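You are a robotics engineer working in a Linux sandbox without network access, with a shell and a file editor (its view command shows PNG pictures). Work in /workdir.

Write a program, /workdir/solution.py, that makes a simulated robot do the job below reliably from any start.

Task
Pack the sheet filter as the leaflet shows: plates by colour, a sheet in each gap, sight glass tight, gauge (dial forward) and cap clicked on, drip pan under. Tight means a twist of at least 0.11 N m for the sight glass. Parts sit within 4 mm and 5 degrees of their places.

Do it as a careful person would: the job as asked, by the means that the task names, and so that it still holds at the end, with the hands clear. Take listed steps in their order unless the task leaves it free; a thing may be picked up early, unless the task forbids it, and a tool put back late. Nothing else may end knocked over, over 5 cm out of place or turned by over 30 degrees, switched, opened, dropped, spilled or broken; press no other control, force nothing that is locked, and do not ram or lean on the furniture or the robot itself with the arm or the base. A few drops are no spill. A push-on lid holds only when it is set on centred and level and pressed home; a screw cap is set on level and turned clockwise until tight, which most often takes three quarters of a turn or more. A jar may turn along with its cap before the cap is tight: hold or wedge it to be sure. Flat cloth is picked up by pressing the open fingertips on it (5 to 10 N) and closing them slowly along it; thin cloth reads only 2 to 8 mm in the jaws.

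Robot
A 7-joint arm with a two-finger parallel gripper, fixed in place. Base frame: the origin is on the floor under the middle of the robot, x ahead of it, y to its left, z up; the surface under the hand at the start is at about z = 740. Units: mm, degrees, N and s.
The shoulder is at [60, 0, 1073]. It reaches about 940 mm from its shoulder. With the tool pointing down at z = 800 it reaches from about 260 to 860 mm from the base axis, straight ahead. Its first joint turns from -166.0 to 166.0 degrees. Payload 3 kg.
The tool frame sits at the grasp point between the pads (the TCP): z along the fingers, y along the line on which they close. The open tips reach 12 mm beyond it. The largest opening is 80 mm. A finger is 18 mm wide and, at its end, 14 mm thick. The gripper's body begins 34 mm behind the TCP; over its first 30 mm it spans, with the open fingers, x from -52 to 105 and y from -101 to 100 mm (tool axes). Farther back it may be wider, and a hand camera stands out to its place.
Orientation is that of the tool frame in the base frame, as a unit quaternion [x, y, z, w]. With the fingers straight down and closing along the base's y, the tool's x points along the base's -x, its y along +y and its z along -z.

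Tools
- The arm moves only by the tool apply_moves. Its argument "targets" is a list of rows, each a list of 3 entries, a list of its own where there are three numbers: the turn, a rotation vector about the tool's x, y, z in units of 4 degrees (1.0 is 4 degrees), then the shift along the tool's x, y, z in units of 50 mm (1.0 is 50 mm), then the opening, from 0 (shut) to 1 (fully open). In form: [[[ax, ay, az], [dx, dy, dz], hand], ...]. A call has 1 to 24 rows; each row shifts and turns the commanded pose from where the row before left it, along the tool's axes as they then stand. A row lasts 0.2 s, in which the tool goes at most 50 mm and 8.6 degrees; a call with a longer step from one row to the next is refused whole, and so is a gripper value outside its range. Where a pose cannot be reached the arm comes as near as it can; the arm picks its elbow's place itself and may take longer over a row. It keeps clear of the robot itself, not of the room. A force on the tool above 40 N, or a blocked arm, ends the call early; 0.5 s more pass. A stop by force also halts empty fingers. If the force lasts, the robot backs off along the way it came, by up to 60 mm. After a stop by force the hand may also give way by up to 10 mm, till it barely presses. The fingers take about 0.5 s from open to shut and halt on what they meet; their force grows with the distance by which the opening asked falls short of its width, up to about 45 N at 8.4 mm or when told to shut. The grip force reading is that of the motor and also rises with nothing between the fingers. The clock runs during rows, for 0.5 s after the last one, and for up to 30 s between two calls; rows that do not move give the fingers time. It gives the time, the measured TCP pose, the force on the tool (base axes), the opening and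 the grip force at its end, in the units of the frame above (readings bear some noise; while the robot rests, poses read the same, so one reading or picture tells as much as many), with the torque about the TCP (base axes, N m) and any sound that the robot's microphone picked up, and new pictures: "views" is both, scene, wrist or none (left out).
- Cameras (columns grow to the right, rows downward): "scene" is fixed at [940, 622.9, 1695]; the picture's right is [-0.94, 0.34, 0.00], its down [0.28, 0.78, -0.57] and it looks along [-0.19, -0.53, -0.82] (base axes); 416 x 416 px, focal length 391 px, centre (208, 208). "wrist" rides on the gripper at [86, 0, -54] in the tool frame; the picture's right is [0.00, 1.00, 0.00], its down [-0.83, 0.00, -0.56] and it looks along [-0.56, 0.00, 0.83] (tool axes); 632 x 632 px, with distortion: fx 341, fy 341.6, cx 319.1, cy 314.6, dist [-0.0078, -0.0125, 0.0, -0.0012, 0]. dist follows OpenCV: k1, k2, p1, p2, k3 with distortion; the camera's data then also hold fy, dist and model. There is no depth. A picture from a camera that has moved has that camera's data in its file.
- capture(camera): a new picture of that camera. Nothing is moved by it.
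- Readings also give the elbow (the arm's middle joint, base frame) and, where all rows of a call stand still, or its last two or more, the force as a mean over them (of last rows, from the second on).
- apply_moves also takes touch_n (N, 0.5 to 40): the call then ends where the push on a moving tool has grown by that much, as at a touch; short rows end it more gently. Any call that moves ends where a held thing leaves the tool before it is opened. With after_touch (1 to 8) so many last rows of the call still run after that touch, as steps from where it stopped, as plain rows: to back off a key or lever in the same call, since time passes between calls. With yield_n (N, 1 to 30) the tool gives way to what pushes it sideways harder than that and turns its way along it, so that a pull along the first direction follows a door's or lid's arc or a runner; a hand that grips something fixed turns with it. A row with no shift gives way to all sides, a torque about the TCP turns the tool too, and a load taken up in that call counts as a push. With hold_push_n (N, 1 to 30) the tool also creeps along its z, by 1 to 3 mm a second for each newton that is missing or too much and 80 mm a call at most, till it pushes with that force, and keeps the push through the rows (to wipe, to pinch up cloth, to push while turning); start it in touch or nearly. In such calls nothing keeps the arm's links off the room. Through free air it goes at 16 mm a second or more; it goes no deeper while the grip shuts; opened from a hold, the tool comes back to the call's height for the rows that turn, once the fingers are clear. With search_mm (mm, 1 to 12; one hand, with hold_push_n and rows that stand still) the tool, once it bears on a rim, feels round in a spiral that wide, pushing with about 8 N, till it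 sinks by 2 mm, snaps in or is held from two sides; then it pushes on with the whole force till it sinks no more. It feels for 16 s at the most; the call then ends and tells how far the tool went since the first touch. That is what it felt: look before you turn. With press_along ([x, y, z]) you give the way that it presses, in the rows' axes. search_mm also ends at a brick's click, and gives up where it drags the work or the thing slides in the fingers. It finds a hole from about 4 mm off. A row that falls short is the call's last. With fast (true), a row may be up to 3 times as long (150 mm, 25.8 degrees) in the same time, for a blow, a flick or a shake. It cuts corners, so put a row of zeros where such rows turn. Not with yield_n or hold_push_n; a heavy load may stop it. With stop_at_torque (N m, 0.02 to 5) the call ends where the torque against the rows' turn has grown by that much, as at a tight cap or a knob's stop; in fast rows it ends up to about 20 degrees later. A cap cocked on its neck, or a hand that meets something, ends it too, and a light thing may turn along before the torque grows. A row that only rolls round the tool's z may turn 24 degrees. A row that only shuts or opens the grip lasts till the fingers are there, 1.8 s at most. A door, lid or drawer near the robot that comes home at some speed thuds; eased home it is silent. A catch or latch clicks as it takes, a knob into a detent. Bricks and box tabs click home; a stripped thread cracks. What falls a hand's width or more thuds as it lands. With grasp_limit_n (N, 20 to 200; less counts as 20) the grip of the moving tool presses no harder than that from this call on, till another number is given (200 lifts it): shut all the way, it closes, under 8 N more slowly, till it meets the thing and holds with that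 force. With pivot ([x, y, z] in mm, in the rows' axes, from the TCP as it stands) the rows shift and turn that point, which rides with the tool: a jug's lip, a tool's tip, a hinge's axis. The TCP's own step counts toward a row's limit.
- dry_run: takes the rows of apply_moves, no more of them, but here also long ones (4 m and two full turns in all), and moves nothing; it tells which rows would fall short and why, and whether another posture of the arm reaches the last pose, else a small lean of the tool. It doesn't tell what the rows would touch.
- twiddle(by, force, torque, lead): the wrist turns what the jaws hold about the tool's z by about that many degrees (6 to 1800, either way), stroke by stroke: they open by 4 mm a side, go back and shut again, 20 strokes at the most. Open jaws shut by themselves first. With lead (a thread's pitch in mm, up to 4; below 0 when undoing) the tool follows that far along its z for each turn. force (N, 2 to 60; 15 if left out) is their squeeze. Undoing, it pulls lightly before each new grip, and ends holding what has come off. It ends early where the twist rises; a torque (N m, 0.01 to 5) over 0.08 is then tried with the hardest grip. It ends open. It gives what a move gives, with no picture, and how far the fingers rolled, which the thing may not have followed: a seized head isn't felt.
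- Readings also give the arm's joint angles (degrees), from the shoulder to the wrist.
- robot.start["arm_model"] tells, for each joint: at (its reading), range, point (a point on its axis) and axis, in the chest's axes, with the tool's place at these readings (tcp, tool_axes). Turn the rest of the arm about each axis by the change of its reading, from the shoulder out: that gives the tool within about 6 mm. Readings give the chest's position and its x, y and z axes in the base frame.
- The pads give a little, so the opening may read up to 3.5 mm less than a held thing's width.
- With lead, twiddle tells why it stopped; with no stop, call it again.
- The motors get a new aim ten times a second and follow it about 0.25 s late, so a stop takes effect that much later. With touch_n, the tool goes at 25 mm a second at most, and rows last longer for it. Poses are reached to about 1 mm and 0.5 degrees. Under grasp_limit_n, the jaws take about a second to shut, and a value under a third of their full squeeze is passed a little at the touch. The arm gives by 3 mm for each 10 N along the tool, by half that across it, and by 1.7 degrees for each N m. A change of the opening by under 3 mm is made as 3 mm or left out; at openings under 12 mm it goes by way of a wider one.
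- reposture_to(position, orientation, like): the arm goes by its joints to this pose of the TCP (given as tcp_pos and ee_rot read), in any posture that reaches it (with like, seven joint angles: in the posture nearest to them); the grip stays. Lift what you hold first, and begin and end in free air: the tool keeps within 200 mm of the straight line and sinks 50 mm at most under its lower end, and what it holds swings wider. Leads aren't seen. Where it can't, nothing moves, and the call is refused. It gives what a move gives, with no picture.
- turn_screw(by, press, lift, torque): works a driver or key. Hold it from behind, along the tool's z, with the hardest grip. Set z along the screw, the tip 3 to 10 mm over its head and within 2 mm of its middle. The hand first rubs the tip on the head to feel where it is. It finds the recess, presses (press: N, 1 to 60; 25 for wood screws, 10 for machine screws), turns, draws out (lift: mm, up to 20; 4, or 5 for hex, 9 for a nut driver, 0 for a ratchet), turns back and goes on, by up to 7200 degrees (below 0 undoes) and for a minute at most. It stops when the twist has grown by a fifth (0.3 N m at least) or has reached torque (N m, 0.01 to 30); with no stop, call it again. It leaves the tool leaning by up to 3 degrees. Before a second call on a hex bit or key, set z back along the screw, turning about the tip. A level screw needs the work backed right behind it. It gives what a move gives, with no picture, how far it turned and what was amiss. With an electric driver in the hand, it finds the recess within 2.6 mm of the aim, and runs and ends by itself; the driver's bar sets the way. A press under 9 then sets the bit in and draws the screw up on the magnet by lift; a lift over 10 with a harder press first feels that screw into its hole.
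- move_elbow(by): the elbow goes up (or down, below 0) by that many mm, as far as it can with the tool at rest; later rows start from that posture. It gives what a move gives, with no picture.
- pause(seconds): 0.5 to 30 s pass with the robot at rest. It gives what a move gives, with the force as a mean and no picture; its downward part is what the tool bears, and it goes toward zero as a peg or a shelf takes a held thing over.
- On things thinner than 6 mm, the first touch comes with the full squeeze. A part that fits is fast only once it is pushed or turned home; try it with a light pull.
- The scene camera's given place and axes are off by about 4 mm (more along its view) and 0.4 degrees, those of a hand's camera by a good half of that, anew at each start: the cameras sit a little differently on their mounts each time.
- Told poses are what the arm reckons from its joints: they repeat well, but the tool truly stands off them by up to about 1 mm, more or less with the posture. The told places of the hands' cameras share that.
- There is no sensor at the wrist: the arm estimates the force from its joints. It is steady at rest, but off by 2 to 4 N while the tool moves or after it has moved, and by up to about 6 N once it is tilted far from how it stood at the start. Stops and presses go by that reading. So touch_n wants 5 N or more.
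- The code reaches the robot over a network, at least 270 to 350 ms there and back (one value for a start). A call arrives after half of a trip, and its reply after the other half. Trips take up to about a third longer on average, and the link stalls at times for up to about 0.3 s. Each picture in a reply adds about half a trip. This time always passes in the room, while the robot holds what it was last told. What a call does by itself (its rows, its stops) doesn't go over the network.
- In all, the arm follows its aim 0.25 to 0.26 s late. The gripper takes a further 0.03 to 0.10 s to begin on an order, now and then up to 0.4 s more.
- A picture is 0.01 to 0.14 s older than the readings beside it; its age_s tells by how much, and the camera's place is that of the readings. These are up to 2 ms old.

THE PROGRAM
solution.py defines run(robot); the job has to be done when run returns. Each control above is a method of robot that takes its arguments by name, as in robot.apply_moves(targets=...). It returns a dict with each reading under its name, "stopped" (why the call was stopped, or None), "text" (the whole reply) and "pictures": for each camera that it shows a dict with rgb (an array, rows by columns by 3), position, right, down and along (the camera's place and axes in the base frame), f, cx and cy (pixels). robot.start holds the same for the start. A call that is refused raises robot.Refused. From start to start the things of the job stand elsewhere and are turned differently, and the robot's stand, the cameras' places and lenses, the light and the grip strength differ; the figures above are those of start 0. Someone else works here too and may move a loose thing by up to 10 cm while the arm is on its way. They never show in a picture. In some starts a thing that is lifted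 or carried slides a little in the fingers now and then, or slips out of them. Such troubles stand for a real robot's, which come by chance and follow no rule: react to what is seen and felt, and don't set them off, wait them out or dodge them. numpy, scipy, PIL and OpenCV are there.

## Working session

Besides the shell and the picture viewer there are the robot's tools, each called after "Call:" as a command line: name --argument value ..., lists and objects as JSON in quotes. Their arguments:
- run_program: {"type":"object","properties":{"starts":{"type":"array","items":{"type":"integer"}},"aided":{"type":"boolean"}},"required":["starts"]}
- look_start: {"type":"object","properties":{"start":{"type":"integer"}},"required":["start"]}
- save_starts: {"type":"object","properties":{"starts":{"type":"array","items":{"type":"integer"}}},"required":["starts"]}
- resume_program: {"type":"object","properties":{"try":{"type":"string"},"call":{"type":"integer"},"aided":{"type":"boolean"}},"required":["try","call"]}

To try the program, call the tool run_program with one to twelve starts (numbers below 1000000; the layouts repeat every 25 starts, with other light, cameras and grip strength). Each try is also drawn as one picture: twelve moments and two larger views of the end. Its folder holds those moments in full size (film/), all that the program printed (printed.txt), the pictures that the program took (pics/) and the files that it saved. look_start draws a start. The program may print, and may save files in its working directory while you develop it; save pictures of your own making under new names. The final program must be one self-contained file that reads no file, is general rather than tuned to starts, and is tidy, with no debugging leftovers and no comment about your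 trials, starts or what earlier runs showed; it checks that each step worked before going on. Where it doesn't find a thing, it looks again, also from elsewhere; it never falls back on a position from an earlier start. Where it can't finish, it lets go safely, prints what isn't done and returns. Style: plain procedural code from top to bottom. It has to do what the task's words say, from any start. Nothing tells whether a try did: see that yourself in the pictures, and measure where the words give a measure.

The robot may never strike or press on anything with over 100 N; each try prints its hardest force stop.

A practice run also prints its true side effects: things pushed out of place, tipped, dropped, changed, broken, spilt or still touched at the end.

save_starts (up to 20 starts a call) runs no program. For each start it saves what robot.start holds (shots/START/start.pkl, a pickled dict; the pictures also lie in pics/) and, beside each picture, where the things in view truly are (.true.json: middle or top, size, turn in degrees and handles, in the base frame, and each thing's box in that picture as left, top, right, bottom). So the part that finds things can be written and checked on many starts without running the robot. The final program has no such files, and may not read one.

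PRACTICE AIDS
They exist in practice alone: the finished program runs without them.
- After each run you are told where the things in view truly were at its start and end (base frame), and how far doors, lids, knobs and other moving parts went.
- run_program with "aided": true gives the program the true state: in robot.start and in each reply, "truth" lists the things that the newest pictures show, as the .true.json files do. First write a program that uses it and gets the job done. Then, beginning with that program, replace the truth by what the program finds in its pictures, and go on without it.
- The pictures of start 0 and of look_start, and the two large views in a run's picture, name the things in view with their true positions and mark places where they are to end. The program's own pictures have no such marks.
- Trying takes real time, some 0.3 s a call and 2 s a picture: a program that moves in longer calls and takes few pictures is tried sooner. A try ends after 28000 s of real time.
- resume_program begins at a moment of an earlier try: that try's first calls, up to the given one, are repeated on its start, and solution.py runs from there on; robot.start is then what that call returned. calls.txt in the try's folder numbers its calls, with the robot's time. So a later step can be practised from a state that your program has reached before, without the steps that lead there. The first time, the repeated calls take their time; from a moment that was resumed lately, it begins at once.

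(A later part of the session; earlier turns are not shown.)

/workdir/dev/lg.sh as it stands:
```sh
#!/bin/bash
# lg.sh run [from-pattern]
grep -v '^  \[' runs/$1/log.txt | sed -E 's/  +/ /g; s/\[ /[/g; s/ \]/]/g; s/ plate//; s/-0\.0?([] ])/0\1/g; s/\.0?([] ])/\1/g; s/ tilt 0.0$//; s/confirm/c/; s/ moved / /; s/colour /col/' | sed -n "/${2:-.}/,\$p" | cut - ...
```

```bash
cd /workdir; for r in 1004 1020 1006 77; do echo == $r; dev/lg.sh 033_start$r "FAULT" | grep -v "^c1" | cut -c1-110 | head -$([ $r = 1006 ] && echo 18 || echo 19); done
```

```text
== 1004
== 1020
FAULT cap 40
took cap lean 15 drop 0 o42
TROUBLE the cap slipped out of the fingers
c2 cap [18.8 180] col0.00 0.16 [158 -158.4 109.6] yaw 97.7 tilt 124.9
cap 0.59 [132.8 -129.3 2.2] yaw 89.3
plan cap: direct 66 best 66 of 1 here 2 there 7
took cap lean 0 drop 0 o42
in hand cap 0.68 [-2.2 0.2 2.2] [0 0 0]
touches at 3.2
off 0.5 0.1
TROUBLE again: practice ends
c2 cap [1.8 3.2] col0.78 0.68 [114.2 -2.3 179.2] yaw -3.2
plan cap: direct 35 best 35 of 1 here 11 there 7
took cap lean 0 drop 0 o42
in hand cap 0.62 [-0.7 0.2 1.2] [0 0.2 0]
touches at 0.7
off 0.6 0.4
== 1006
FAULT first red 140
took first red lean 0 drop 0 o30
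TROUBLE the first red slipped out of the fingers
c2 first red [5.1 1.5] col0.11 0.12 [114.2 -166.9 182.5] yaw 0.6 tilt 36.5
first red 0.84 [150.6 -171.1 3.9] yaw -117.6 tilt 88.3
off 229.4 88.4
plan first red: direct inf best inf of 1 here 0 there 44
TROUBLE there is no way to hold the first red
c2 first red [4.8 3.1] col0.95 0.94 [151.2 -170.1 8.4] yaw 8.2 tilt 89.1
off 230.3 89.1
plan first red: direct inf best inf of 1 here 0 there 44
TROUBLE there is no way to hold the first red
c2 first red [1.6 0] col0.95 0.94 [151.1 -170.2 8.4] yaw 7.5 tilt 89.1
off 230.3 89.1
plan first red: direct inf best inf of 1 here 0 there 44
TROUBLE there is no way to hold the first red
c2 first red [1.5 0.2] col0.95 0.95 [151.2 -170 8.5] yaw 0.9 tilt 89.0
off 230.2 89.0
== 77
FAULT first red 140
took first red lean 10 drop 0 o30
TROUBLE the first red slipped out of the fingers
c2 first red [4.5 4] col0.24 0.20 [12.9 -196.4 179.2] yaw 3.5 tilt 36.5
first red 0.84 [1.6 -155.4 3.6] yaw 37.5 tilt 88.2
off 210.5 88.3
plan first red: direct inf best 252 of 24 here 3 there 48
TROUBLE the first red is not where it was
c2 first red [5.1 1] col0.29 0.15 [0.6 -153.2 16.2] yaw 36.1 tilt 87.6
first red 0.81 [-13.8 -227.2 9.1] yaw -10.4 tilt 89.7
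off 264.8 89.8
plan first red: direct inf best 264 of 24 here 3 there 48
took first red lean 60 drop 0 o45
in hand first red 0.84 [-0.2 0.5 0.4] [0 0.6 -0.2]
set down left 1.4 over -0.1
c2 first red [0.6 0.2] col0.93 0.89 [235.5 -144.8 0] yaw 0 tilt 0.1
off 312.2 0.1
plan first red: direct 33 best 33 of 1 here 47 there 48
took first red lean 0 drop 0 o30
```

```bash
cd /workdir && ls dev dev/src && wc -l dev/src/*.py && cat dev/build.sh && cat dev/devsol.py && cat solution.py | head -50
```

```text
dev:
__pycache__
armov.py
ba.py
build.sh
data.py
dbg.py
devsol.py
dragx.py
e1.py
e2.py
e3.py
ed.py
elbow.py
final.py
final_out.py
fix.pkl
found.pkl
fr.py
frames.pkl
frames2.pkl
geo.py
gt.pkl
harness.py
hv.py
inhand.py
inhand2.py
kin.py
kin.sh
kv.py
leaferr.py
lf.py
lg.sh
lib.py
m1.py
m2.py
m3.py
m4.py
main.py
mont.py
opt.py
ov.py
panfit.py
panfit2.py
panmap.py
pfit.py
rec.py
shots.py
slips.py
sm.py
src
st.py
st2.pkl
surveys
sv.py
t.py
t1.py
t2.py
t3.py
t4.py
t5.py
t6.py
top.py
tr.py
unused.py
vis.py
why.py
wrap.py

dev/src:
a_geometry.py
b_shapes.py
c_arm.py
d_motion.py
e_pictures.py
f_fitting.py
g_search.py
h_survey.py
i_grips.py
j_handling.py
k_steps.py
z_dev.py
  137 dev/src/a_geometry.py
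  176 dev/src/b_shapes.py
  133 dev/src/c_arm.py
  146 dev/src/d_motion.py
   73 dev/src/e_pictures.py
   94 dev/src/f_fitting.py
  169 dev/src/g_search.py
  113 dev/src/h_survey.py
  164 dev/src/i_grips.py
  270 dev/src/j_handling.py
  236 dev/src/k_steps.py
   19 dev/src/z_dev.py
 1730 total
#!/bin/bash
cd /workdir/dev; cat src/*.py > main.py
import sys; sys.path.insert(0,'/workdir/dev')
from wrap import *
def run(robot): go(robot,seed=False)
import sys; sys.path.insert(0,'/workdir/dev')
from wrap import *
import os
def run(robot):
    s=int(os.getcwd().split('start')[-1])%25
    X,Y=main.X,main.Y
    if s==4:
        faults({'cap':[(40,topple(200,-130,30,X,55,30))]},'cap'); go(robot,seed=True,first='sight glass')
    if s==20:
        faults({'cap':[(40,topple(150,-160,100,X,55,60))]},'cap'); go(robot,seed=True,first='sight glass')
    if s==6:
        faults({'first red plate':[(140,topple(150,-170,0,Y,35,90))]},'first red plate'); go(robot,seed=True)
    if s==2:
        faults({'first red plate':[(140,topple(50,-200,0,Y,35,90))]},'first red plate'); go(robot,seed=True)
```

```bash
cd /workdir && cat dev/src/a_geometry.py dev/src/b_shapes.py dev/src/c_arm.py
```

```text
"""Packs the sheet filter in the order of its leaflet.

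Every thing has a model made of convex solids. A thing is found by its colours,
and its pose is then refined by fitting the model's edges to the hand camera's
pictures. The same models keep the arm clear of the things on the table.

Units are mm, degrees and N. A pose is a 4 x 4 matrix in the base frame. The
filter's own x runs from its inlet to its outlet, and its front faces -y.
"""
from contextlib import suppress

import cv2
import numpy as np
from scipy.spatial import ConvexHull
from scipy.spatial.transform import Rotation

X, Y, Z = np.eye(3)
TABLE = 740.0
COLOURS = ["green", "red", "blue", "grey", "white", "black", "yellow", "brass", "pale", "brown", "wood"]
PLATES = ["first red plate", "second red plate", "first blue plate", "second blue plate"]
SHEETS = [f"sheet {number}" for number in range(1, 6)]
PAN_ENTRY, PAN_HOME, PAD_OPENING = -178.0, -20.5, 6.0
# Where the foot of each part belongs on the filter, in the order of the leaflet.
PLACES = {name: (x, -1.6, 40) for name, x in zip(PLATES + SHEETS, (-39, 13, -13, 39, -52, -26, 0, 26, 52))} | {
    "gauge": (-114, 0, 116.5), "sight glass": (114, -1.8, 112), "cap": (114, -1.8, 177.5), "drip pan": (0, PAN_HOME, 0)}
NUDGES = (0, 0), (1.5, 0), (-1.5, 0), (0, 1.5), (0, -1.5)


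class Trouble(Exception):
    """A step that did not work."""


# ---------------------------------------------------------------- geometry

def unit(v):
    v = np.asarray(v, float)
    return v / (np.linalg.norm(v, axis=-1, keepdims=True) + 1e-12)


def turn(axis, degrees):
    return Rotation.from_rotvec(unit(axis) * degrees, degrees=True).as_matrix()


def rotation_vector(axes):
    return Rotation.from_matrix(axes).as_rotvec(degrees=True)


def pose(position=(0, 0, 0), axes=np.eye(3)):
    T = np.eye(4)
    T[:3, :3], T[:3, 3] = axes, position
    return T


def flat(x, y, z, yaw=0):
    return pose((x, y, z), turn(Z, yaw))


def inverse(T):
    return pose(-T[:3, :3].T @ T[:3, 3], T[:3, :3].T)


def carry(T, points):
    return np.asarray(points, float) @ T[:3, :3].T + T[:3, 3]


def raised(T, height):
    return pose(height * Z) @ T


def yaw_of(T):
    return np.degrees(np.arctan2(T[1, 0], T[0, 0]))


def angle_between(a, b):
    return np.degrees(np.arccos(np.clip(unit(a) @ unit(b), -1, 1)))


def apart(A, B):
    """Distance and angle between two poses."""
    return (np.linalg.norm(A[:3, 3] - B[:3, 3]),
            np.linalg.norm(rotation_vector(A[:3, :3].T @ B[:3, :3])))


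def between(A, B, share):
    swing = rotation_vector(A[:3, :3].T @ B[:3, :3])
    return pose(A[:3, 3] + share * (B[:3, 3] - A[:3, 3]),
                A[:3, :3] @ turn(swing, share * np.linalg.norm(swing)))


def box(x0, x1, y0, y1, z0, z1):
    return np.array([(x, y, z) for x in (x0, x1) for y in (y0, y1) for z in (z0, z1)], float)


def rod(radius, start, end, sides=24):
    along = unit(np.subtract(end, start))
    across = unit(np.cross(along, X if abs(along[0]) < 0.9 else Y))
    t = np.linspace(0, 2 * np.pi, sides, endpoint=False)[:, None]
    ring = radius * (np.cos(t) * across + np.sin(t) * np.cross(along, across))
    return np.vstack([ring + start, ring + end])


def post(radius, z0, z1, x=0, y=0, sides=24):
    return rod(radius, (x, y, z0), (x, y, z1), sides)


def make_shape(solids, spacing=4.0, margin=0, fewest=1):
    """A model from (colour, corners) of convex solids: their faces, points on their edges, and coloured spots.

    With a margin, it also has spots of bare table that far round its foot."""
    dice, faces, edges, spots = np.random.default_rng(0), [], [], []
    for colour, corners in solids:
        hull = ConvexHull(corners)
        faces.append(np.unique(hull.equations.round(5), axis=0))
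        for face, neighbours in enumerate(hull.neighbors):
            for i, other in enumerate(neighbours):
                n1, n2 = hull.equations[face, :3], hull.equations[other, :3]
                if other > face and n1 @ n2 < 0.9999:
                    a, b = corners[np.delete(hull.simplices[face], i)]
                    count = max(fewest, int(np.linalg.norm(b - a) / spacing))
                    for t in (np.arange(count) + 0.5) / count:
                        edges.append([a + t * (b - a), unit(b - a), n1, n2])
        triangles = corners[hull.simplices]
        area = np.linalg.norm(np.cross(*(triangles[:, 1:] - triangles[:, :1]).transpose(1, 0, 2)), axis=1)
        for face in dice.choice(len(area), int(hull.area ** 0.4) if colour else 0, p=area / area.sum()):
            spots.append((colour, dice.dirichlet((1, 1, 1)) @ triangles[face], hull.equations[face, :3]))
    at, along, n1, n2 = dice.permutation(np.array(edges)).transpose(1, 0, 2)
    for k in np.flatnonzero(at[:, 2] < 0.1)[:len(spots) if margin else 0]:
        outward = unit((n1[k] + n2[k]) * (1, 1, 0))
        spots.append(("wood", at[k] + margin * outward, unit(outward + Z)))
    spots = [(colour, spot, normal) for colour, spot, normal in spots if spot[2] + normal[2] > 0
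             and all((f[:, :3] @ (spot + 0.05 * normal) + f[:, 3]).max() > 0 for f in faces)]
    corners = np.vstack([corners for _, corners in solids])
    middle = (corners.min(0) + corners.max(0)) / 2
    return dict(solids=solids, faces=faces, at=at, along=along, n1=n1, n2=n2, corners=corners, middle=middle,
                radius=np.linalg.norm(corners - middle, axis=1).max(), doubts=[],
                colours=np.array([COLOURS.index(spot[0]) for spot in spots], int),
                spots=np.array([spot[1] for spot in spots]), normals=np.array([spot[2] for spot in spots]))

# ---------------------------------------------------------------- the things

def filter_solids():
    solids = []
    for s in (-1, 1):
        solids += [("green", np.vstack([box(s * 55.2, s * 79, -80, 80, 0, 141),
                                        box(s * 58.1, s * 77.4, -77.1, 77.1, 141, 144.3)])),
                   ("green", box(s * 79, s * 101.2, -57.6, 57.6, 0, 5.6)),
                   (None, box(-55, 55, s * 63.2, s * 71.8, 100, 116)),
                   (None, box(-55, 55, s * 32, s * 38, 29, 40)),
                   (None, rod(9, (s * 79, 0, 92), (s * 128, 0, 92))),
                   (None, rod(4.5, (s * 128, 0, 92), (s * 146, 0, 92)))]
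        solids += [(None, np.vstack([box(x - 8.2, x + 8.2, s * 63.2, s * 71.8, 116, 127),
                                     box(x - 6, x + 6, s * 66.3, s * 71.8, 127, 131.5)]))
                   for x in (-26, 0, 26)]
    return solids + [(None, box(-55, 55, 73.5, 77, 0, 12))]


def make_grip(point, closing, lean, thickness, gap, cost=0, pointing=-Z, back=0, family=None):
    """A way to hold a thing: the tool's pose in the thing's axes, leaning about the line on which the jaws close.

    The grips of one family differ only by a turn about a round thing's axis."""
    along = turn(closing, lean) @ pointing
    return dict(pose=pose(np.subtract(point, back * along), np.c_[np.cross(closing, along), closing, along]),
                thickness=thickness, opening=thickness + gap, cost=cost, family=family, lean=abs(lean),
                aside=0, drop=0)


def tip_depth(lean):
    """How far a leaning finger reaches below the grasp point."""
    return 12 * np.cos(np.radians(lean)) + 9 * abs(np.sin(np.radians(lean)))


def lying(middle, height, axis, degrees):
    """A rest in which a thing is turned about an axis, with its middle at a height above the table."""
    return pose(height * Z, turn(axis, degrees)) @ pose(np.negative(middle)), 360


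def slot_rests(middle):
    """How a flat thing may stand in or about its holder after a fall: upright, on a corner, or leaning."""
    tipped = [(middle + 8, X, 10), (middle + 18, X, 22), (middle + 9, Y, 12), (middle + 6, Y, 27)]
    return [(pose(10 * Z), 180)] + [lying(middle * Z, *way) for way in tipped]


def ways_round(step):
    return [turn(Z, degrees)[:, 0] for degrees in range(0, 360, step)]


# A model's "rests" are the ways in which it may lie, each with the range of yaws that differ. Its "play" is how
# far a fit may shift and turn it, and "doubts" are poses, in its own axes, that a fit may confuse. "lift" is how far
# it is lifted clear, "stands" how it may be set down meanwhile, and "pads" where the fingers may press on it.
LEVEL, WIDE, UPRIGHT, LOOSE = (8, 8, 0, 0, 0, 6), (20, 20, 0, 0, 0, 10), (8, 8, 3, 4, 4, 6), (6, 6, 6, 6, 6, 12)


def plate_model(colour):
    shape = make_shape([(colour, np.vstack([box(-9.85, 9.85, -59.6, 59.6, 0, 101.2),
                                            box(-6.8, 6.8, -59.6, 59.6, 101.2, 104.3)])),
                        (colour, box(-4.1, 4.1, -76, 76, 82, 93.6)),
                        (colour, box(-3.5, 3.5, -14.6, 14.6, 104.3, 126))])
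    grips = [make_grip((0, 0, 106.3 + tip_depth(lean)), way, lean, 7, gap, cost)
             for way in (X, -X) for lean in range(-40, 41, 10) for gap, cost in ((23, 0), (5.5, 30))]
    grips += [make_grip((0, 0, 106.3 + tip_depth(lean)), way, lean, 29, 16, 60)
              for way in (Y, -Y) for lean in range(-30, 31, 10)]
    grips += [make_grip(116 * Z, way, lean, 29, 16, 100, back=8) for way in (Y, -Y) for lean in (-60, -45, 45, 60)]
    return shape | dict(rests=slot_rests(63) + [lying(63 * Z, 10, Y, 90)], play=UPRIGHT, grips=grips, lift=140,
                        stands=[(pose(), 180)], release=5.5)


def sheet_model():
    """A sheet is best taken deep in the jaws. It then slides the last bit of its way into the filter by itself."""
    grips = [make_grip((0, y, 107 - drop + tip_depth(lean)), way, lean, 4, gap,
                       cost + 4 * (16 - drop) + (0 if y * way[0] > 0 and -30 < lean < 0 else 50)) | dict(drop=drop)
             for y in (-28, 28) for way in (X, -X) for lean in range(-40, 41, 10) for gap, cost in ((20, 0), (9, 30))
             for drop in (16, 8, 0)]
    return make_shape([("grey", box(-2, 2, -60, 60, 0, 120))], 6, fewest=6) | dict(
        rests=slot_rests(60), play=UPRIGHT, grips=grips, lift=140, stands=[], release=9)


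def row_model(shapes, pitch, length, height):
    """Flat things side by side in a holder, as one model."""
    places = [flat(pitch * (k - (len(shapes) - 1) / 2), 0, 10) for k in range(len(shapes))]
    solids = [(colour, carry(T, corners)) for shape, T in zip(shapes, places) for colour, corners in shape["solids"]]
    holder = make_shape([(None, box(-length / 2, length / 2, -45, 45, 0, height))], 10) | dict(holder=True, lift=45)
    return make_shape(solids) | dict(rests=[(pose(), 360)], play=LEVEL, doubts=[pose(-pitch * X), pose(pitch * X)],
                                     parts=[(holder, pose()), *zip(shapes, places)])


def gauge_model():
    shape = make_shape([("black", np.vstack([rod(radius, (0, -y, 52), (0, y, 52), 32)
                                             for radius, y in ((24.9, 9.4), (23.4, 10.9))])),
                        ("white", rod(22.7, (0, -11, 52), (0, -10, 52), 32)),
                        ("brass", post(4.4, 1, 13.4)), ("brass", post(8.8, 13.4, 20.8, sides=6)),
                        ("brass", post(4.6, 20.8, 28))], 3)
    grips = [make_grip(52 * Z, way, lean, 22, 24, back=2) for way in (Y, -Y) for lean in range(-120, 121, 15)]
    grips += [make_grip(52 * Z, side * turn(Y, roll) @ X, lean, 50, 14, 10 + 0.2 * abs(roll) + 3 * back,
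                        turn(Y, roll) @ -Z, back)
              for roll in range(-52, 53, 13) for side in (-1, 1) for lean in range(-140, 141, 10)
              for back in (2, 7, 12)]
    pads = [(x, y, z) for y in (-11, 11) for x, z in ((0, 52), (13, 52), (-13, 52), (0, 39), (0, 65))]
    on_face, on_rim = [[lying(52 * Z, height, axis, s * degrees) for s in (1, -1)]
                       for height, axis, degrees in ((15, X, 90), (25, Y, 68))]
    return shape | dict(rests=[(pose(12 * Z), 360), *on_face, *on_rim], play=LOOSE, grips=grips, lift=45, release=14,
                        stands=[lying(52 * Z, 11, X, -90), lying(52 * Z, 11, X, 90), *on_rim], pads=pads)


def glass_model():
    shape = make_shape([("grey", post(16, 0, 13)), ("grey", post(14, 13, 56.5)),
                        ("grey", post(16, 56.5, 65.3)), ("brass", post(3.8, 65.3, 78))], 3)
    grips = [make_grip(z * Z, way, lean, 32, 20, back=4, family=(z, lean)) for way in ways_round(15)
             for z, leans in ((61, range(-120, 121, 15)), (7, (-135, -120, -105, -90, -75, 75, 90, 105, 120, 135)))
             for lean in leans]
    return shape | dict(rests=[(pose(6 * Z), 1), lying(33 * Z, 21, X, 90), lying(33 * Z, 34, X, 70)], play=LOOSE,
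                        grips=grips, lift=45, release=16, stands=[(pose(), 1), lying(33 * Z, 16, X, 90)])


def cap_model():
    shape = make_shape([("yellow", post(10.9, 0, 12.8)), ("yellow", np.vstack([post(10.9, 12.8, 17), post(9.1, 17, 19)])),
                        (None, post(7, -0.05, 1))], 3)
    grips = [make_grip((2 + tip_depth(lean)) * Z, way, lean, 22, 20, 0.3 * abs(lean), family=(lean,))
             for way in ways_round(15) for lean in range(-45, 46, 15)]
    grips += [make_grip(z * Z, way, s * lean, 22, 20, 40, back=8, family=(s * lean,))
              for way in ways_round(15) for s in (-1, 1) for z, lean in ((11, 50), (11, 60), (8, 120), (8, 130))]
    return shape | dict(rests=[(pose(7 * Z), 1), lying(9.5 * Z, 15, X, 90)], play=(6, 6, 4, 0, 0, 12), grips=grips,
                        doubts=[pose(19 * Z, turn(X, 180))], lift=45, release=14,
                        stands=[(pose(), 1), lying(9.5 * Z, 11, X, 90)])


def pan_model():
    def tray(x, front, back, bevel, heights):
        half = (x, front), (x, back - bevel), (x - bevel, back)
        return np.array([(side * x, y, z) for side in (-1, 1) for x, y in half for z in heights])

    shape = make_shape([("grey", tray(51.9, -49.3, 92.7, 7.6, (0, 18))),
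                        (None, tray(48.9, -46.3, 89.7, 5.8, (17, 18.05))),
                        ("grey", box(-11.8, 11.8, -92.9, -49.3, 0, 3.2)), ("black", post(8.8, 3.2, 28.2, y=-81.3))])
    grips = [make_grip((0, -81.3, 6 + tip_depth(lean)), way, lean, 18, 18)
             for way in (X, -X) for lean in (-45, -30, -20, -10, 0, 10, 20, 30, 45)]
    grips += [make_grip((x, y, 4.5 + tip_depth(lean)), way, lean, 3, 19, 12 + 0.2 * abs(y - 10))
              for x in (-50.4, 50.4) for y in range(-33, 73, 7) for way in (X, -X)
              for lean in (-30, -15, -8, -4, 0, 4, 8, 15, 30)]
    grips += [make_grip((x, 91.2, 4.5 + tip_depth(lean)), way, lean, 3, 19, 60)
              for x in (-30, 0, 30) for way in (Y, -Y) for lean in (-15, 0, 15)]
    pads = [(x, y, 3) for x in (-25, 0, 25) for y in range(-28, 71, 4)]
    pads += [(x, y, 28.2) for x in (-12, 0, 12) for y in (-92, -86, -80)]
    return shape | dict(rests=[(pose(), 360)], play=LEVEL, grips=grips, lift=45, release=14, stands=[(pose(), 360)],
                        pads=pads, doubts=[pose(y * Y) for y in range(-99, 16, 6)])


def holder_push(closing, lean, y):
    """A tool pose with the shut fingertips beside the sheet holder's end, 15 mm from its last rib."""
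    tool = make_grip((0, y, 16 + tip_depth(lean)), closing, lean, 0, 0)["pose"]
    return pose((101.5 - carry(tool, box(-9, 9, -14, 14, 5, 12))[:, 0].min()) * X) @ tool


PORTS = make_shape([(None, post(11.2, 92, 128.5, x=-114)), (None, post(6, 127.5, 128.55, x=-114)),
                    (None, post(10.2, 92, 108.6, x=114)), (None, post(6.6, 108.6, 124, x=114, y=-1.8))], 2)
FILTER = make_shape(filter_solids() + PORTS["solids"]) | dict(rests=[(pose(), 360)], play=WIDE)
RED, BLUE, SHEET = plate_model("red"), plate_model("blue"), sheet_model()
PLATE_ROW, SHEET_ROW = row_model([RED, RED, BLUE, BLUE], 50, 200, 26), row_model([SHEET] * 5, 38, 192, 34)
GAUGE, GLASS, CAP, PAN = gauge_model(), glass_model(), cap_model(), pan_model()
# Ways to set the fingertips against the front of the pan's knob.
PAN_PUSHES = [make_grip((x, -90.1 - tip_depth(90 - lean), z + tip_depth(lean)), way, lean * way[0], 0, gap, 40 + abs(x))
              for x, gap in ((0, 0), (-7, 0), (7, 0), (-22, 30), (22, 30)) for z in (6, 11, 16) for way in (X, -X)
              for lean in (0, 3, 6, 9, 14, 22)]
HOLDER_PUSHES = [holder_push(way, lean, y) for way in ways_round(15) for lean in (0, 5, 10, 20) for y in (-15, 0, 15)]
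BOARD = make_shape([("pale", box(-27.8, 27.8, -104.7, 104.7, 0, 8)), ("pale", post(13.8, 8, 23.6, y=-72.1)),
                    (None, post(5.4, 22.6, 23.65, y=-72.1))], margin=8) | dict(
    rests=[(pose(), 360)], play=LEVEL, doubts=[pose(-15 * Y), pose(15 * Y)], holder=True,
    pads=[(x, y, 8) for x in (-14, 14) for y in range(-25, 96, 15)])
LEAFLET = make_shape([("grey", np.vstack([box(-210, 210, -96.5, -93, 0, 1), box(-210, 210, 55, 58, 263, 265)])),
                      (None, box(-210, 210, -94, 96.5, 0, 3))], 8, margin=15) | dict(
    rests=[(pose(), 360)], play=WIDE, doubts=[pose(x * X) for x in range(-210, 211, 21)])
RACK = make_shape([("brown", box(x - 14, x + 14, y - 5, y + 5, 20, 110)) for x in range(-84, 85, 42) for y in (-40, 40)]
                  + [(None, box(-112, 112, -62, 62, 0, 10)), ("pale", box(-105, 105, -20, 20, 9, 10.1))], 8) | dict(
    rests=[(pose(), 180)], play=LEVEL)

# ---------------------------------------------------------------- the arm's model

def make_arm(start):
    """Joint axes of the arm, and spheres that cover its links, in the posture of the start."""
    told, chest = start["arm_model"], pose(start["chest position"], np.array(start["chest axes"]).T)
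    point, axis = carry(chest, told["point"]), unit(np.array(told["axis"]) @ chest[:3, :3].T)
    spheres = [(2, point[2] - d * axis[2], 75) for d in (20, 100, 180)]
    spheres += [(3, point[3] + s * axis[3], 68) for s in (-45, 45)]
    spheres += [(4, point[4] - d * axis[4] + s * axis[5], r)
                for d, s, r in ((340, 0, 68), (275, 0, 67), (205, 12, 66), (145, 48, 57), (95, 72, 50), (45, 84, 49),
                                (0, 85, 52), (0, 40, 53), (0, -10, 53))]
    link, centre, radius = map(np.array, zip(*spheres))
    return dict(at=np.array(told["at"]), limits=np.array(told["range"]), point=point, axis=axis,
                cross=np.cross(axis[:, None], -np.eye(3)), link=link, centre=centre, radius=radius,
                tool=chest @ pose(told["tcp"], Rotation.from_matrix(np.array(told["tool_axes"]).T).as_matrix()))


def hand_spheres(opening):
    """Rows of x, y, z and radius that cover the hand, in the tool frame."""
    rows = [(0, y, -53, 20) for y in np.linspace(-83, 83, 11)]
    rows += [(0, y, -80, 31) for y in np.linspace(-70, 70, 5)]
    rows += [(x, y, z, 16) for x in (-12, 12) for y in (-88, 88) for z in (-70, -98)]
    rows += [(0, 0, z, 47) for z in (-135, -165, -195, -225)] + [(0, -68, -128, 28), (0, 88, -108, 14)]
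    rows += [(-45, y, z, 8) for y in (-10, 10) for z in (-48, -60, -72)]
    rows += [(92, y, -62, 17) for y in (-4, 4)] + [(65, 0, -74, 10), (45, 0, -82, 10)]
    for side in (-1, 1):
        rows += [(x, side * (opening / 2 + y), z, 2) for x in (-7, 7) for y in (2, 7, 12) for z in (10, 2, -7)]
        rows += [(x, side * (opening / 2 + y), z, 6) for x in (-5, 5) for y, z in ((15, -16), (20, -27))]
    return np.array(rows, float)


def link_poses(arm, joints):
    """How each link has moved since the start, for postures of shape (n, 7)."""
    angle = np.radians(joints - arm["at"])[..., None, None]
    axes = np.eye(3) + np.sin(angle) * arm["cross"] + (1 - np.cos(angle)) * (arm["cross"] @ arm["cross"])
    links = np.zeros(joints.shape + (4, 4))
    links[..., :3, :3], links[..., 3, 3] = axes, 1
    links[..., :3, 3] = arm["point"] - (axes @ arm["point"][..., None])[..., 0]
    for i in range(1, 7):
        links[:, i] = links[:, i - 1] @ links[:, i]
    return links


def tool_poses(arm, joints):
    return link_poses(arm, joints)[:, 6] @ arm["tool"]


def plain_postures(arm, targets):
    """Rough elbow-up postures for tool poses, from which to begin solving."""
    wrist = targets[:, :3, 3] - 200 * targets[:, :3, 2] - arm["point"][0]
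    bearing = np.degrees(np.arctan2(wrist[:, 1], wrist[:, 0]))
    x, z = targets[:, :3, 0], targets[:, :3, 2]
    level = x - (z - Z) * (x[:, 2:] / (z[:, 2:] - 1.001))
    roll = bearing + 180 - np.degrees(np.arctan2(level[:, 1], level[:, 0]))
    middle = arm["limits"][6].mean()
    joints = np.tile([0.0, 15, 0, 100, 0, 65, 0], (len(targets), 1))
    joints[:, 0], joints[:, 6] = bearing, (roll - middle + 180) % 360 - 180 + middle
    return joints


def solve_joints(arm, targets, joints, rounds):
    """Postures for tool poses, with the elbow kept upright, and whether each pose is reached."""
    low, high = arm["limits"].T + [[7], [-7]]
    low[3] = 36
    for k in range(rounds + 1):
        links = link_poses(arm, joints)
        tool = links[:, 6] @ arm["tool"]
        shift = targets[:, :3, 3] - tool[:, :3, 3]
        twist = np.cross(tool[:, :3, :3], targets[:, :3, :3], axis=1).sum(2) / 2
        if k == rounds:
            aligned = np.abs(tool - targets)[:, :3, :3].max((1, 2)) < 0.01
            return joints, aligned & (np.linalg.norm(shift, axis=1) < 1)
        axis = (links[..., :3, :3] @ arm["axis"][..., None])[..., 0]
        point = (links[..., :3, :3] @ arm["point"][..., None])[..., 0] + links[..., :3, 3]
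        rates = np.concatenate([np.cross(axis, tool[:, None, :3, 3] - point) / 300, axis], 2)
        pull = np.zeros_like(joints)
        pull[:, 2] = -np.radians(joints[:, 2]) * (0.5 if k < rounds - 8 else 0)
        missing = np.hstack([shift / 300, twist])[..., None] - rates.mT @ pull[..., None]
        step = pull + (rates @ np.linalg.solve(rates.mT @ rates + 3e-4 * np.eye(6), missing))[..., 0]
        step *= np.minimum(1, 0.4 / (np.abs(step).max(1, keepdims=True) + 1e-9))
        joints = np.clip(joints + np.degrees(step), low, high)


def distance_to(things, points):
    """For each point, a lower bound of its distance from the things (exact enough up to 120 mm)."""
    nearest = np.full(len(points), 120.0)
    for shape, T in things:
        local = carry(inverse(T), points)
        near = np.flatnonzero(np.linalg.norm(local - shape["middle"], axis=1) < shape["radius"] + 120)
        local = local[near]
        for (_, corners), faces in zip(shape["solids"], shape["faces"]):
            outside = np.maximum(np.maximum(corners.min(0) - local, local - corners.max(0)), 0)
            rough = np.linalg.norm(outside, axis=1)
            close = np.flatnonzero(rough < nearest[near])
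            exact = (local[close] @ faces[:, :3].T + faces[:, 3]).max(1)
            nearest[near[close]] = np.minimum(nearest[near[close]],
                                              np.where(rough[close] > 0, np.maximum(rough[close], exact), exact))
    return nearest


def clearance(job, joints, opening, skip=(), load=None):
    """Room round the arm in each posture. The links need more of it where the wrist is nearly straight, since the
    arm may then turn them as it likes."""
    arm, hand = job["arm"], hand_spheres(opening)
    hand[:, 3] += np.where(hand[:, 3] > 6, 2, 0)
    if load is not None:
        hand = np.vstack([hand, np.c_[load, np.zeros(len(load))]])
    links = link_poses(arm, joints)
    tool, own = links[:, 6] @ arm["tool"], links[:, arm["link"]]
    centres = np.concatenate([(own[..., :3, :3] @ arm["centre"][..., None])[..., 0] + own[..., :3, 3],
                              hand[:, :3] @ tool[:, :3, :3].mT + tool[:, None, :3, 3]], 1)
    things = [thing for name, thing in job["things"].items() if name not in skip]
    room = np.minimum(distance_to(things, centres.reshape(-1, 3)).reshape(centres.shape[:2]),
                      centres[..., 2] - job["floor"])
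    doubt = 2 * np.maximum(0, 14 - np.abs(joints[:, 5:6]))
    return (room - np.c_[arm["radius"] + doubt, np.tile(hand[:, 3], (len(joints), 1))]).min(1)


def rate_paths(job, paths, opening, skip=(), need=1.0, load=None):
    """The cost of following each list of tool poses up to each of its poses; infinite where it can't be done."""
    arm, paths = job["arm"], np.asarray(paths)
    cost, alive, joints = np.full(paths.shape[:2], np.inf), np.arange(len(paths)), plain_postures(arm, paths[:, 0])
    for k in range(paths.shape[1]):
        joints, reached = solve_joints(arm, paths[alive, k], joints, 14 if k else 30)
        alive, joints = alive[reached], joints[reached]
        room = clearance(job, joints, opening, skip, load) - need
        alive, joints, room = alive[room > 0], joints[room > 0], room[room > 0]
        to_limit = np.minimum(joints - arm["limits"][:, 0], arm["limits"][:, 1] - joints).min(1)
        strain = (np.maximum(0, 25 - to_limit) * 2 + np.maximum(0, 60 - joints[:, 3]) * 1.5
                  + np.maximum(0, 20 - np.abs(joints[:, 5])) * 3 + np.abs(joints[:, 4]) * 0.1)
        cost[alive, k] = strain + 40 / (1 + room / 3)
    return np.maximum.accumulate(cost, 1)
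```

```bash
cd /workdir && cat dev/src/d_motion.py dev/src/e_pictures.py dev/src/f_fitting.py
```

```text
# ---------------------------------------------------------------- moving

def tool_pose(job):
    return pose(job["reply"]["tcp_pos"], Rotation.from_quat(job["reply"]["ee_rot"]).as_matrix())


def width(job):
    return job["reply"]["grip_width"]


def send(job, rows, **options):
    job["reply"] = job["robot"].apply_moves(targets=rows, **options)
    job["clicked"] |= "snap" in str(job["reply"].get("heard"))
    if job["reply"]["stopped"]:
        job["aim"] = tool_pose(job)
        if any(word in job["reply"]["stopped"] for word in ("blocked", "limit")):
            raise Trouble(f"the arm ran into something ({job['reply']['stopped']})")
    return job["reply"]["stopped"]


def rest_rows(job, count):
    return [[[0, 0, 0], [0, 0, 0], job["hand"]]] * count


def line_rows(job, start, goal, step, swing=8.0):
    """Rows along the straight line between two tool poses."""
    distance, angle = apart(start, goal)
    count = int(max(distance / step, angle / swing)) + 1
    stops = [between(start, goal, k / count) for k in range(count + 1)]
    moves = [inverse(a) @ b for a, b in zip(stops, stops[1:])]
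    return [[(rotation_vector(m[:3, :3]) / 4).tolist(), (m[:3, 3] / 50).tolist(), job["hand"]] for m in moves]


def slide(job, goal, step=30.0, **options):
    """Moves the tool along a straight line. Gives the reason if it was stopped."""
    rows, job["aim"] = line_rows(job, job["aim"], goal, step), goal
    for k in range(0, len(rows), 24):
        stopped = send(job, rows[k:k + 24], **options)
        if stopped:
            return stopped
    return None


def set_opening(job, opening, **options):
    job["hand"] = float(np.clip(opening / 80, 0, 1))
    send(job, rest_rows(job, 2), **options)


def has_hold(job, thickness):
    return max(0.8, thickness - 4.5) < width(job) < thickness + 3


def feel_to(job, goal, force=8):
    """Moves straight to a pose unless something is in the way. Gives the distance that is left.

    The force reading drifts, so a touch counts only if it comes again at the same place."""
    start, last = job["aim"], np.inf
    for _ in range(8):
        if not slide(job, goal, 10, touch_n=force):
            return 0.0
        left = apart(tool_pose(job), goal)[0]
        if left < 2.5 or abs(left - last) < 2 or job["held"] and not has_hold(job, job["held"]["thickness"]):
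            break
        last = left
        slide(job, between(goal, start, min(1, (left + 4) / apart(start, goal)[0])))
    return left


def back_off(job):
    """Moves the empty hand a short way, to where it has the most room."""
    here, ways = tool_pose(job), unit(np.mgrid[-1:2, -1:2, -1:2].reshape(3, -1).T)
    poses = np.array([pose(distance * way) @ here for way in ways for distance in (8, 16, 24, 32)])
    joints, reached = solve_joints(job["arm"], poses, np.tile(job["reply"]["joint angles"], (len(poses), 1)), 14)
    room = np.where(reached, clearance(job, joints, width(job)), -np.inf).reshape(-1, 4)
    merit = np.minimum(room, 20).mean(1) + room.min(1).clip(None, 0) - ways @ here[:3, 2]
    job["aim"] = here
    feel_to(job, poses[4 * merit.argmax() + 3], 15)


def carried_points(job):
    """Points on the held thing, in the tool frame."""
    if not job["held"]:
        return None
    corners, edges = job["held"]["shape"]["corners"], job["held"]["shape"]["at"]
    return carry(job["held"]["pose"], np.vstack([corners[::1 + len(corners) // 40], edges[:50]]))


def spare_room(job, route):
    """By how much each place of a route is wider than wanted; less is wanted near the route's ends."""
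    joints = np.vstack([np.linspace(a, b, int(np.abs(b - a).max() / 1.5) + 3) for a, b in zip(route, route[1:])])
    room = clearance(job, joints, width(job), load=carried_points(job))
    gone = np.r_[0, np.linalg.norm(np.diff(tool_poses(job["arm"], joints)[:, :3, 3], axis=0), axis=1).cumsum()]
    return room - np.minimum(22, np.minimum(room[0] + 0.2 * gone, room[-1] + 0.2 * (gone[-1] - gone)))


def plan_route(job, goal):
    """Postures by way of which the arm gets to a posture: straight, swung up from the shoulder, or by a detour."""
    start, up, dice = np.array(job["reply"]["joint angles"]), -np.eye(7)[1], np.random.default_rng(0)
    routes = [[start, goal]]
    for lift in (2, 4, 6, 9, 13, 18, 26, 38):
        routes += [[start, (start + goal) / 2 + lift * up, goal], [start, goal + lift * up, goal],
                   [start, start + lift * up, goal], [start, start + lift * up, goal + lift * up, goal]]
    detour = start + np.outer((0, 0.02, 0.1, 0.9, 0.98, 1), goal - start) + np.outer((0, 1, 8, 8, 1, 0), up)
    low, high = job["arm"]["limits"].T
    least, spare = np.inf, None
    for attempt in range(600):
        route = np.array(routes[attempt] if attempt < len(routes) else detour)
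        if attempt >= len(routes):
            route[dice.integers(1, 5)] += dice.uniform(0.2, 1.5) * dice.normal(size=7) * (5, 4, 0, 7, 3, 6, 6)
        if not ((low < route) & (route < high)).all():
            continue
        room = spare_room(job, route)
        if room.min() > -3:
            return list(route[1:])
        if attempt >= len(routes) and np.square(np.minimum(room, 0)).sum() < least:
            detour, least, spare = route, np.square(np.minimum(room, 0)).sum(), room.min()
    if spare is None or spare < -9:
        raise Trouble("there is no free way for the arm")
    return list(detour[1:])


def swing_to(job, joints, goal=None, splits=3):
    """One move by the joints; made in halves if the robot refuses it whole."""
    goal = tool_poses(job["arm"], joints[None])[0] if goal is None else goal
    try:
        job["reply"] = job["robot"].reposture_to(position=goal[:3, 3].tolist(), like=joints.tolist(),
                                                 orientation=Rotation.from_matrix(goal[:3, :3]).as_quat().tolist())
    except job["robot"].Refused as refusal:
        if splits == 0:
            raise Trouble(f"the arm can't get there ({refusal})")
        swing_to(job, (joints + job["reply"]["joint angles"]) / 2, splits=splits - 1)
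        return swing_to(job, joints, goal, splits - 1)
    job["aim"] = tool_pose(job) if job["reply"]["stopped"] else goal
    if job["reply"]["stopped"]:
        raise Trouble(f"the arm was stopped on its way ({job['reply']['stopped']})")


def travel(job, goal):
    """Brings the tool to a pose, clear of all that is known to be on the table."""
    joints, reached = solve_joints(job["arm"], goal[None], plain_postures(job["arm"], goal[None]), 30)
    if not reached[0]:
        raise Trouble("a pose is out of reach")
    route = plan_route(job, joints[0])
    for stop in route:
        swing_to(job, stop, goal if stop is route[-1] else None)

# ---------------------------------------------------------------- pictures

def make_view(picture, correction=np.eye(4)):
    axes = np.array([picture["right"], picture["down"], picture["along"]], float).T
    told = pose(picture["position"], Rotation.from_matrix(axes).as_matrix())
    image = cv2.GaussianBlur(picture["rgb"].astype(np.float32), (0, 0), 0.7)
    image *= 190 / np.percentile(image.max(2), 85)
    return dict(told=told, eye=told @ correction, image=image, size=len(image), blind=[],
                focal=np.array([picture["f"], picture.get("fy", picture["f"])]),
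                centre=np.array([picture["cx"], picture["cy"]]) - 0.5, distortion=picture.get("dist", [0] * 5))


def finger_shape(opening):
    solids = [box(-22, 22, -104, 104, -110, -32)]
    for s in (-1, 1):
        inner = s * opening / 2
        solids += [box(-10.5, 10.5, inner - s, inner + s * 15.5, -11, 13.5),
                   np.vstack([box(-10.5, 10.5, inner + s * 5, inner + s * 17, -9, -8),
                              box(-13, 13, inner + s * 12, inner + s * 28, -26, -25)]),
                   box(-13, 13, inner + s * 6, inner + s * 28, -40, -23)]
    return make_shape([(None, corners) for corners in solids], 100)


def take_picture(job):
    reply = job["robot"].capture(camera="wrist")
    view = make_view(reply["pictures"]["wrist"], job["correction"])
    view["tool"] = view["told"] @ inverse(job["mount"])
    view["blind"] = [(finger_shape(width(job)), view["tool"])]
    return view


def project(view, points):
    points, eye = np.asarray(points), view["eye"]
    x, y, depth = eye[:3, :3].T @ (points.reshape(-1, 3) - eye[:3, 3]).T
    x, y = np.clip(np.array([x, y]) / np.maximum(depth, 1), -1.6, 1.6)
    k1, k2, p1, p2, k3 = view["distortion"]
    r = x * x + y * y
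    scale = 1 + r * (k1 + r * (k2 + r * k3)) + 2 * (p1 * y + p2 * x)
    pixels = np.array([x * scale + p2 * r, y * scale + p1 * r]).T * view["focal"] + view["centre"]
    return pixels.reshape(points.shape[:-1] + (2,))


def look_at(job, target, distances, bearing=0, pitch=65, name=None):
    """Takes a picture of a point from the best pose near the wanted distance, bearing and pitch.

    The bearing is that of the camera's gaze, counted from the direction in which the arm reaches. Given the name
    of a thing, poses from which other things hide it are avoided. For a point that is out of reach, a nearer one
    has to do."""
    target = np.asarray(target, float)
    outward = np.degrees(np.arctan2(*(target - job["arm"]["point"][0])[1::-1]))
    poses, penalty = [], []
    for rank, distance in enumerate(distances):
        for aside in (0, -20, 20, -45, 45, -75, 75):
            for steeper in (0, -12, 12, -24, -36):
                gaze = turn(Z, outward + bearing + aside) @ turn(Y, pitch + steeper)
                axes = gaze @ np.array([Y, Z, X]).T @ turn(X, -9)
                poses.append([pose(target - distance * gaze[:, 0], axes) @ inverse(job["mount"])])
                penalty.append(12 * rank + 0.4 * abs(aside) + 0.7 * abs(steeper))
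    cost = rate_paths(job, poses, width(job), need=20)[:, 0] + penalty
    if np.isinf(cost.min()):
        nearer = job["arm"]["point"][0] * (1, 1, 0) + turn(Z, outward) @ (600, 0, TABLE + 100) - target
        if np.linalg.norm(nearer) < 60:
            raise Trouble("there is no pose to look from")
        return look_at(job, target + 60 * unit(nearer), distances, bearing, pitch, name)
    for k in np.flatnonzero(np.isfinite(cost)) if name else ():
        shape, T = job["things"][name]
        marks, eye = carry(T, shape["at"][:60]), (poses[k][0] @ job["mount"])[:3, 3]
        seen = ~np.any([hidden(other, place, marks, eye) for other, place in others_than(job, name)], 0)
        cost[k] -= 40 * np.log(seen.mean() + 0.02)
    travel(job, poses[cost.argmin()][0])
    return take_picture(job)



# ---------------------------------------------------------------- fitting models to pictures

def sample(image, pixels):
    spots = pixels.reshape(len(pixels), -1, 2).astype(np.float32)
    values = [cv2.remap(image, spots[k:k + 30000], None, cv2.INTER_LINEAR, borderMode=cv2.BORDER_REPLICATE)
              for k in range(0, len(spots), 30000)]
    return np.concatenate(values).reshape(pixels.shape[:-1] + image.shape[2:])


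def hidden(shape, T, points, eye):
    """Which points the thing hides from the eye."""
    points, eye = carry(inverse(T), points), carry(inverse(T), eye)
    covered = np.zeros(len(points), bool)
    sight = unit(points - eye)
    near = np.flatnonzero(np.linalg.norm(np.cross(shape["middle"] - eye, sight), axis=1) < shape["radius"])
    for faces in shape["faces"] if len(near) else ():
        here = points[near] @ faces[:, :3].T + faces[:, 3] + 0.3
        there = faces[:, :3] @ eye + faces[:, 3] + 0.3
        share = here / (here - there + 1e-12)
        enters = np.where(here > there, share, 0).max(1)
        leaves = np.where(here < there, share, 1).min(1)
        covered[near] |= np.maximum(enters, 0) < np.minimum(leaves, 1)
    return covered


def in_sight(view, points, things):
    pixels = project(view, points)
    seen = ((pixels > 5) & (pixels < view["size"] - 6)).all(1) & (carry(inverse(view["eye"]), points)[:, 2] > 15)
    for shape, T in [*view["blind"], *things]:
        seen[seen] = ~hidden(shape, T, points[seen], view["eye"][:3, 3])
    return seen


def outline(view, shape, T, others):
    """Points and directions of the thing's edges that the picture should show."""
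    sight = unit(carry(inverse(T), view["eye"][:3, 3]) - shape["at"])
    f1, f2 = (sight * shape["n1"]).sum(1), (sight * shape["n2"]).sum(1)
    sharp = (shape["n1"] * shape["n2"]).sum(1) < 0.9
    picked = np.flatnonzero((f1 * f2 < 0) | (sharp & (np.minimum(f1, f2) > 0.12)))
    picked = picked[in_sight(view, carry(T, shape["at"][picked]), [(shape, T), *others])]
    return carry(T, shape["at"][picked]), shape["along"][picked] @ T[:3, :3].T


def find_edges(view, points, along, reach):
    """For each point: the way to the nearest edge in pixels, its weight, and pixels gained per mm of shift."""
    pixels = project(view, points)
    tangent = unit(project(view, points + along) - pixels)
    normal = tangent[:, ::-1] * (1, -1)
    steps = np.arange(-reach - 1.5, reach + 1.51, 0.5)
    line = pixels[:, None] + steps[:, None] * normal[:, None]
    profile = sum(sample(view["image"], line + s * tangent[:, None]) for s in (-1.5, 0, 1.5)) / 3
    slope = np.linalg.norm(profile[:, 2:] - profile[:, :-2], axis=2)
    left, middle, right, steps = slope[:, :-2], slope[:, 1:-1], slope[:, 2:], steps[2:-2]
    merit = np.where((middle >= left) & (middle > right), np.sqrt(middle) * np.exp(-(steps / reach) ** 2), 0)
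    best = np.arange(len(pixels)), merit.argmax(1)
    a, b, c = left[best], middle[best], right[best]
    offset = steps[best[1]] + 0.25 * np.clip((a - c) / np.minimum(a - 2 * b + c, -1e-6), -2, 2)
    weight = np.where(merit[best] > 0, np.clip((b - 2.5) / 10, 0, 1), 0)
    gain = np.stack([((project(view, points + 0.1 * e) - pixels) * normal).sum(1) * 10 for e in np.eye(3)], 1)
    return offset, weight, gain


def refine(views, shape, T, others, play, reaches=(6, 4, 3, 2, 2), axes=np.eye(3), camera_play=(0,) * 6):
    """Fits a pose to the pictures. Gives it, and the share of its edges that were found in place.

    play tells how far the thing may shift along and turn about the given axes, camera_play the same
    for the camera on its mount."""
    scale = np.r_[play, camera_play] * np.tile(np.repeat([1, np.pi / 180], 3), 2)
    total, share = np.zeros(12), 0.0
    for reach in reaches:
        middle, rows = carry(T, shape["middle"]), []
        for view in views:
            points, along = outline(view, shape, T, others)
            if len(points):
                offset, weight, gain = find_edges(view, points, along, reach)
                eye = view["eye"]
                rows.append(np.c_[gain @ axes, np.cross(points - middle, gain) @ axes, -gain @ eye[:3, :3],
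                                  -np.cross(points - eye[:3, 3], gain) @ eye[:3, :3], offset, weight])
        if sum(map(len, rows)) < 12:
            return T, 0.0
        rows = np.vstack(rows)
        rates, offset, weight, step = rows[:, :12] * scale, rows[:, 12], rows[:, 13], np.zeros(12)
        for _ in range(5):
            trust = weight / (1 + ((offset - rates @ step) / (0.3 * reach)) ** 2)
            step = np.linalg.solve(rates.T * trust @ rates + 4 * np.eye(12), rates.T * trust @ offset - 4 * total)
        share = (weight * (np.abs(offset - rates @ step) < 1.2)).mean()
        total, step = total + step, step * scale
        swing = Rotation.from_rotvec(axes @ step[3:6]).as_matrix()
        T = pose(middle + axes @ step[:3], swing) @ pose(-middle) @ T
        for view in views:
            view["eye"] = view["eye"] @ pose(step[6:9], Rotation.from_rotvec(step[9:]).as_matrix())
    return T, share
```

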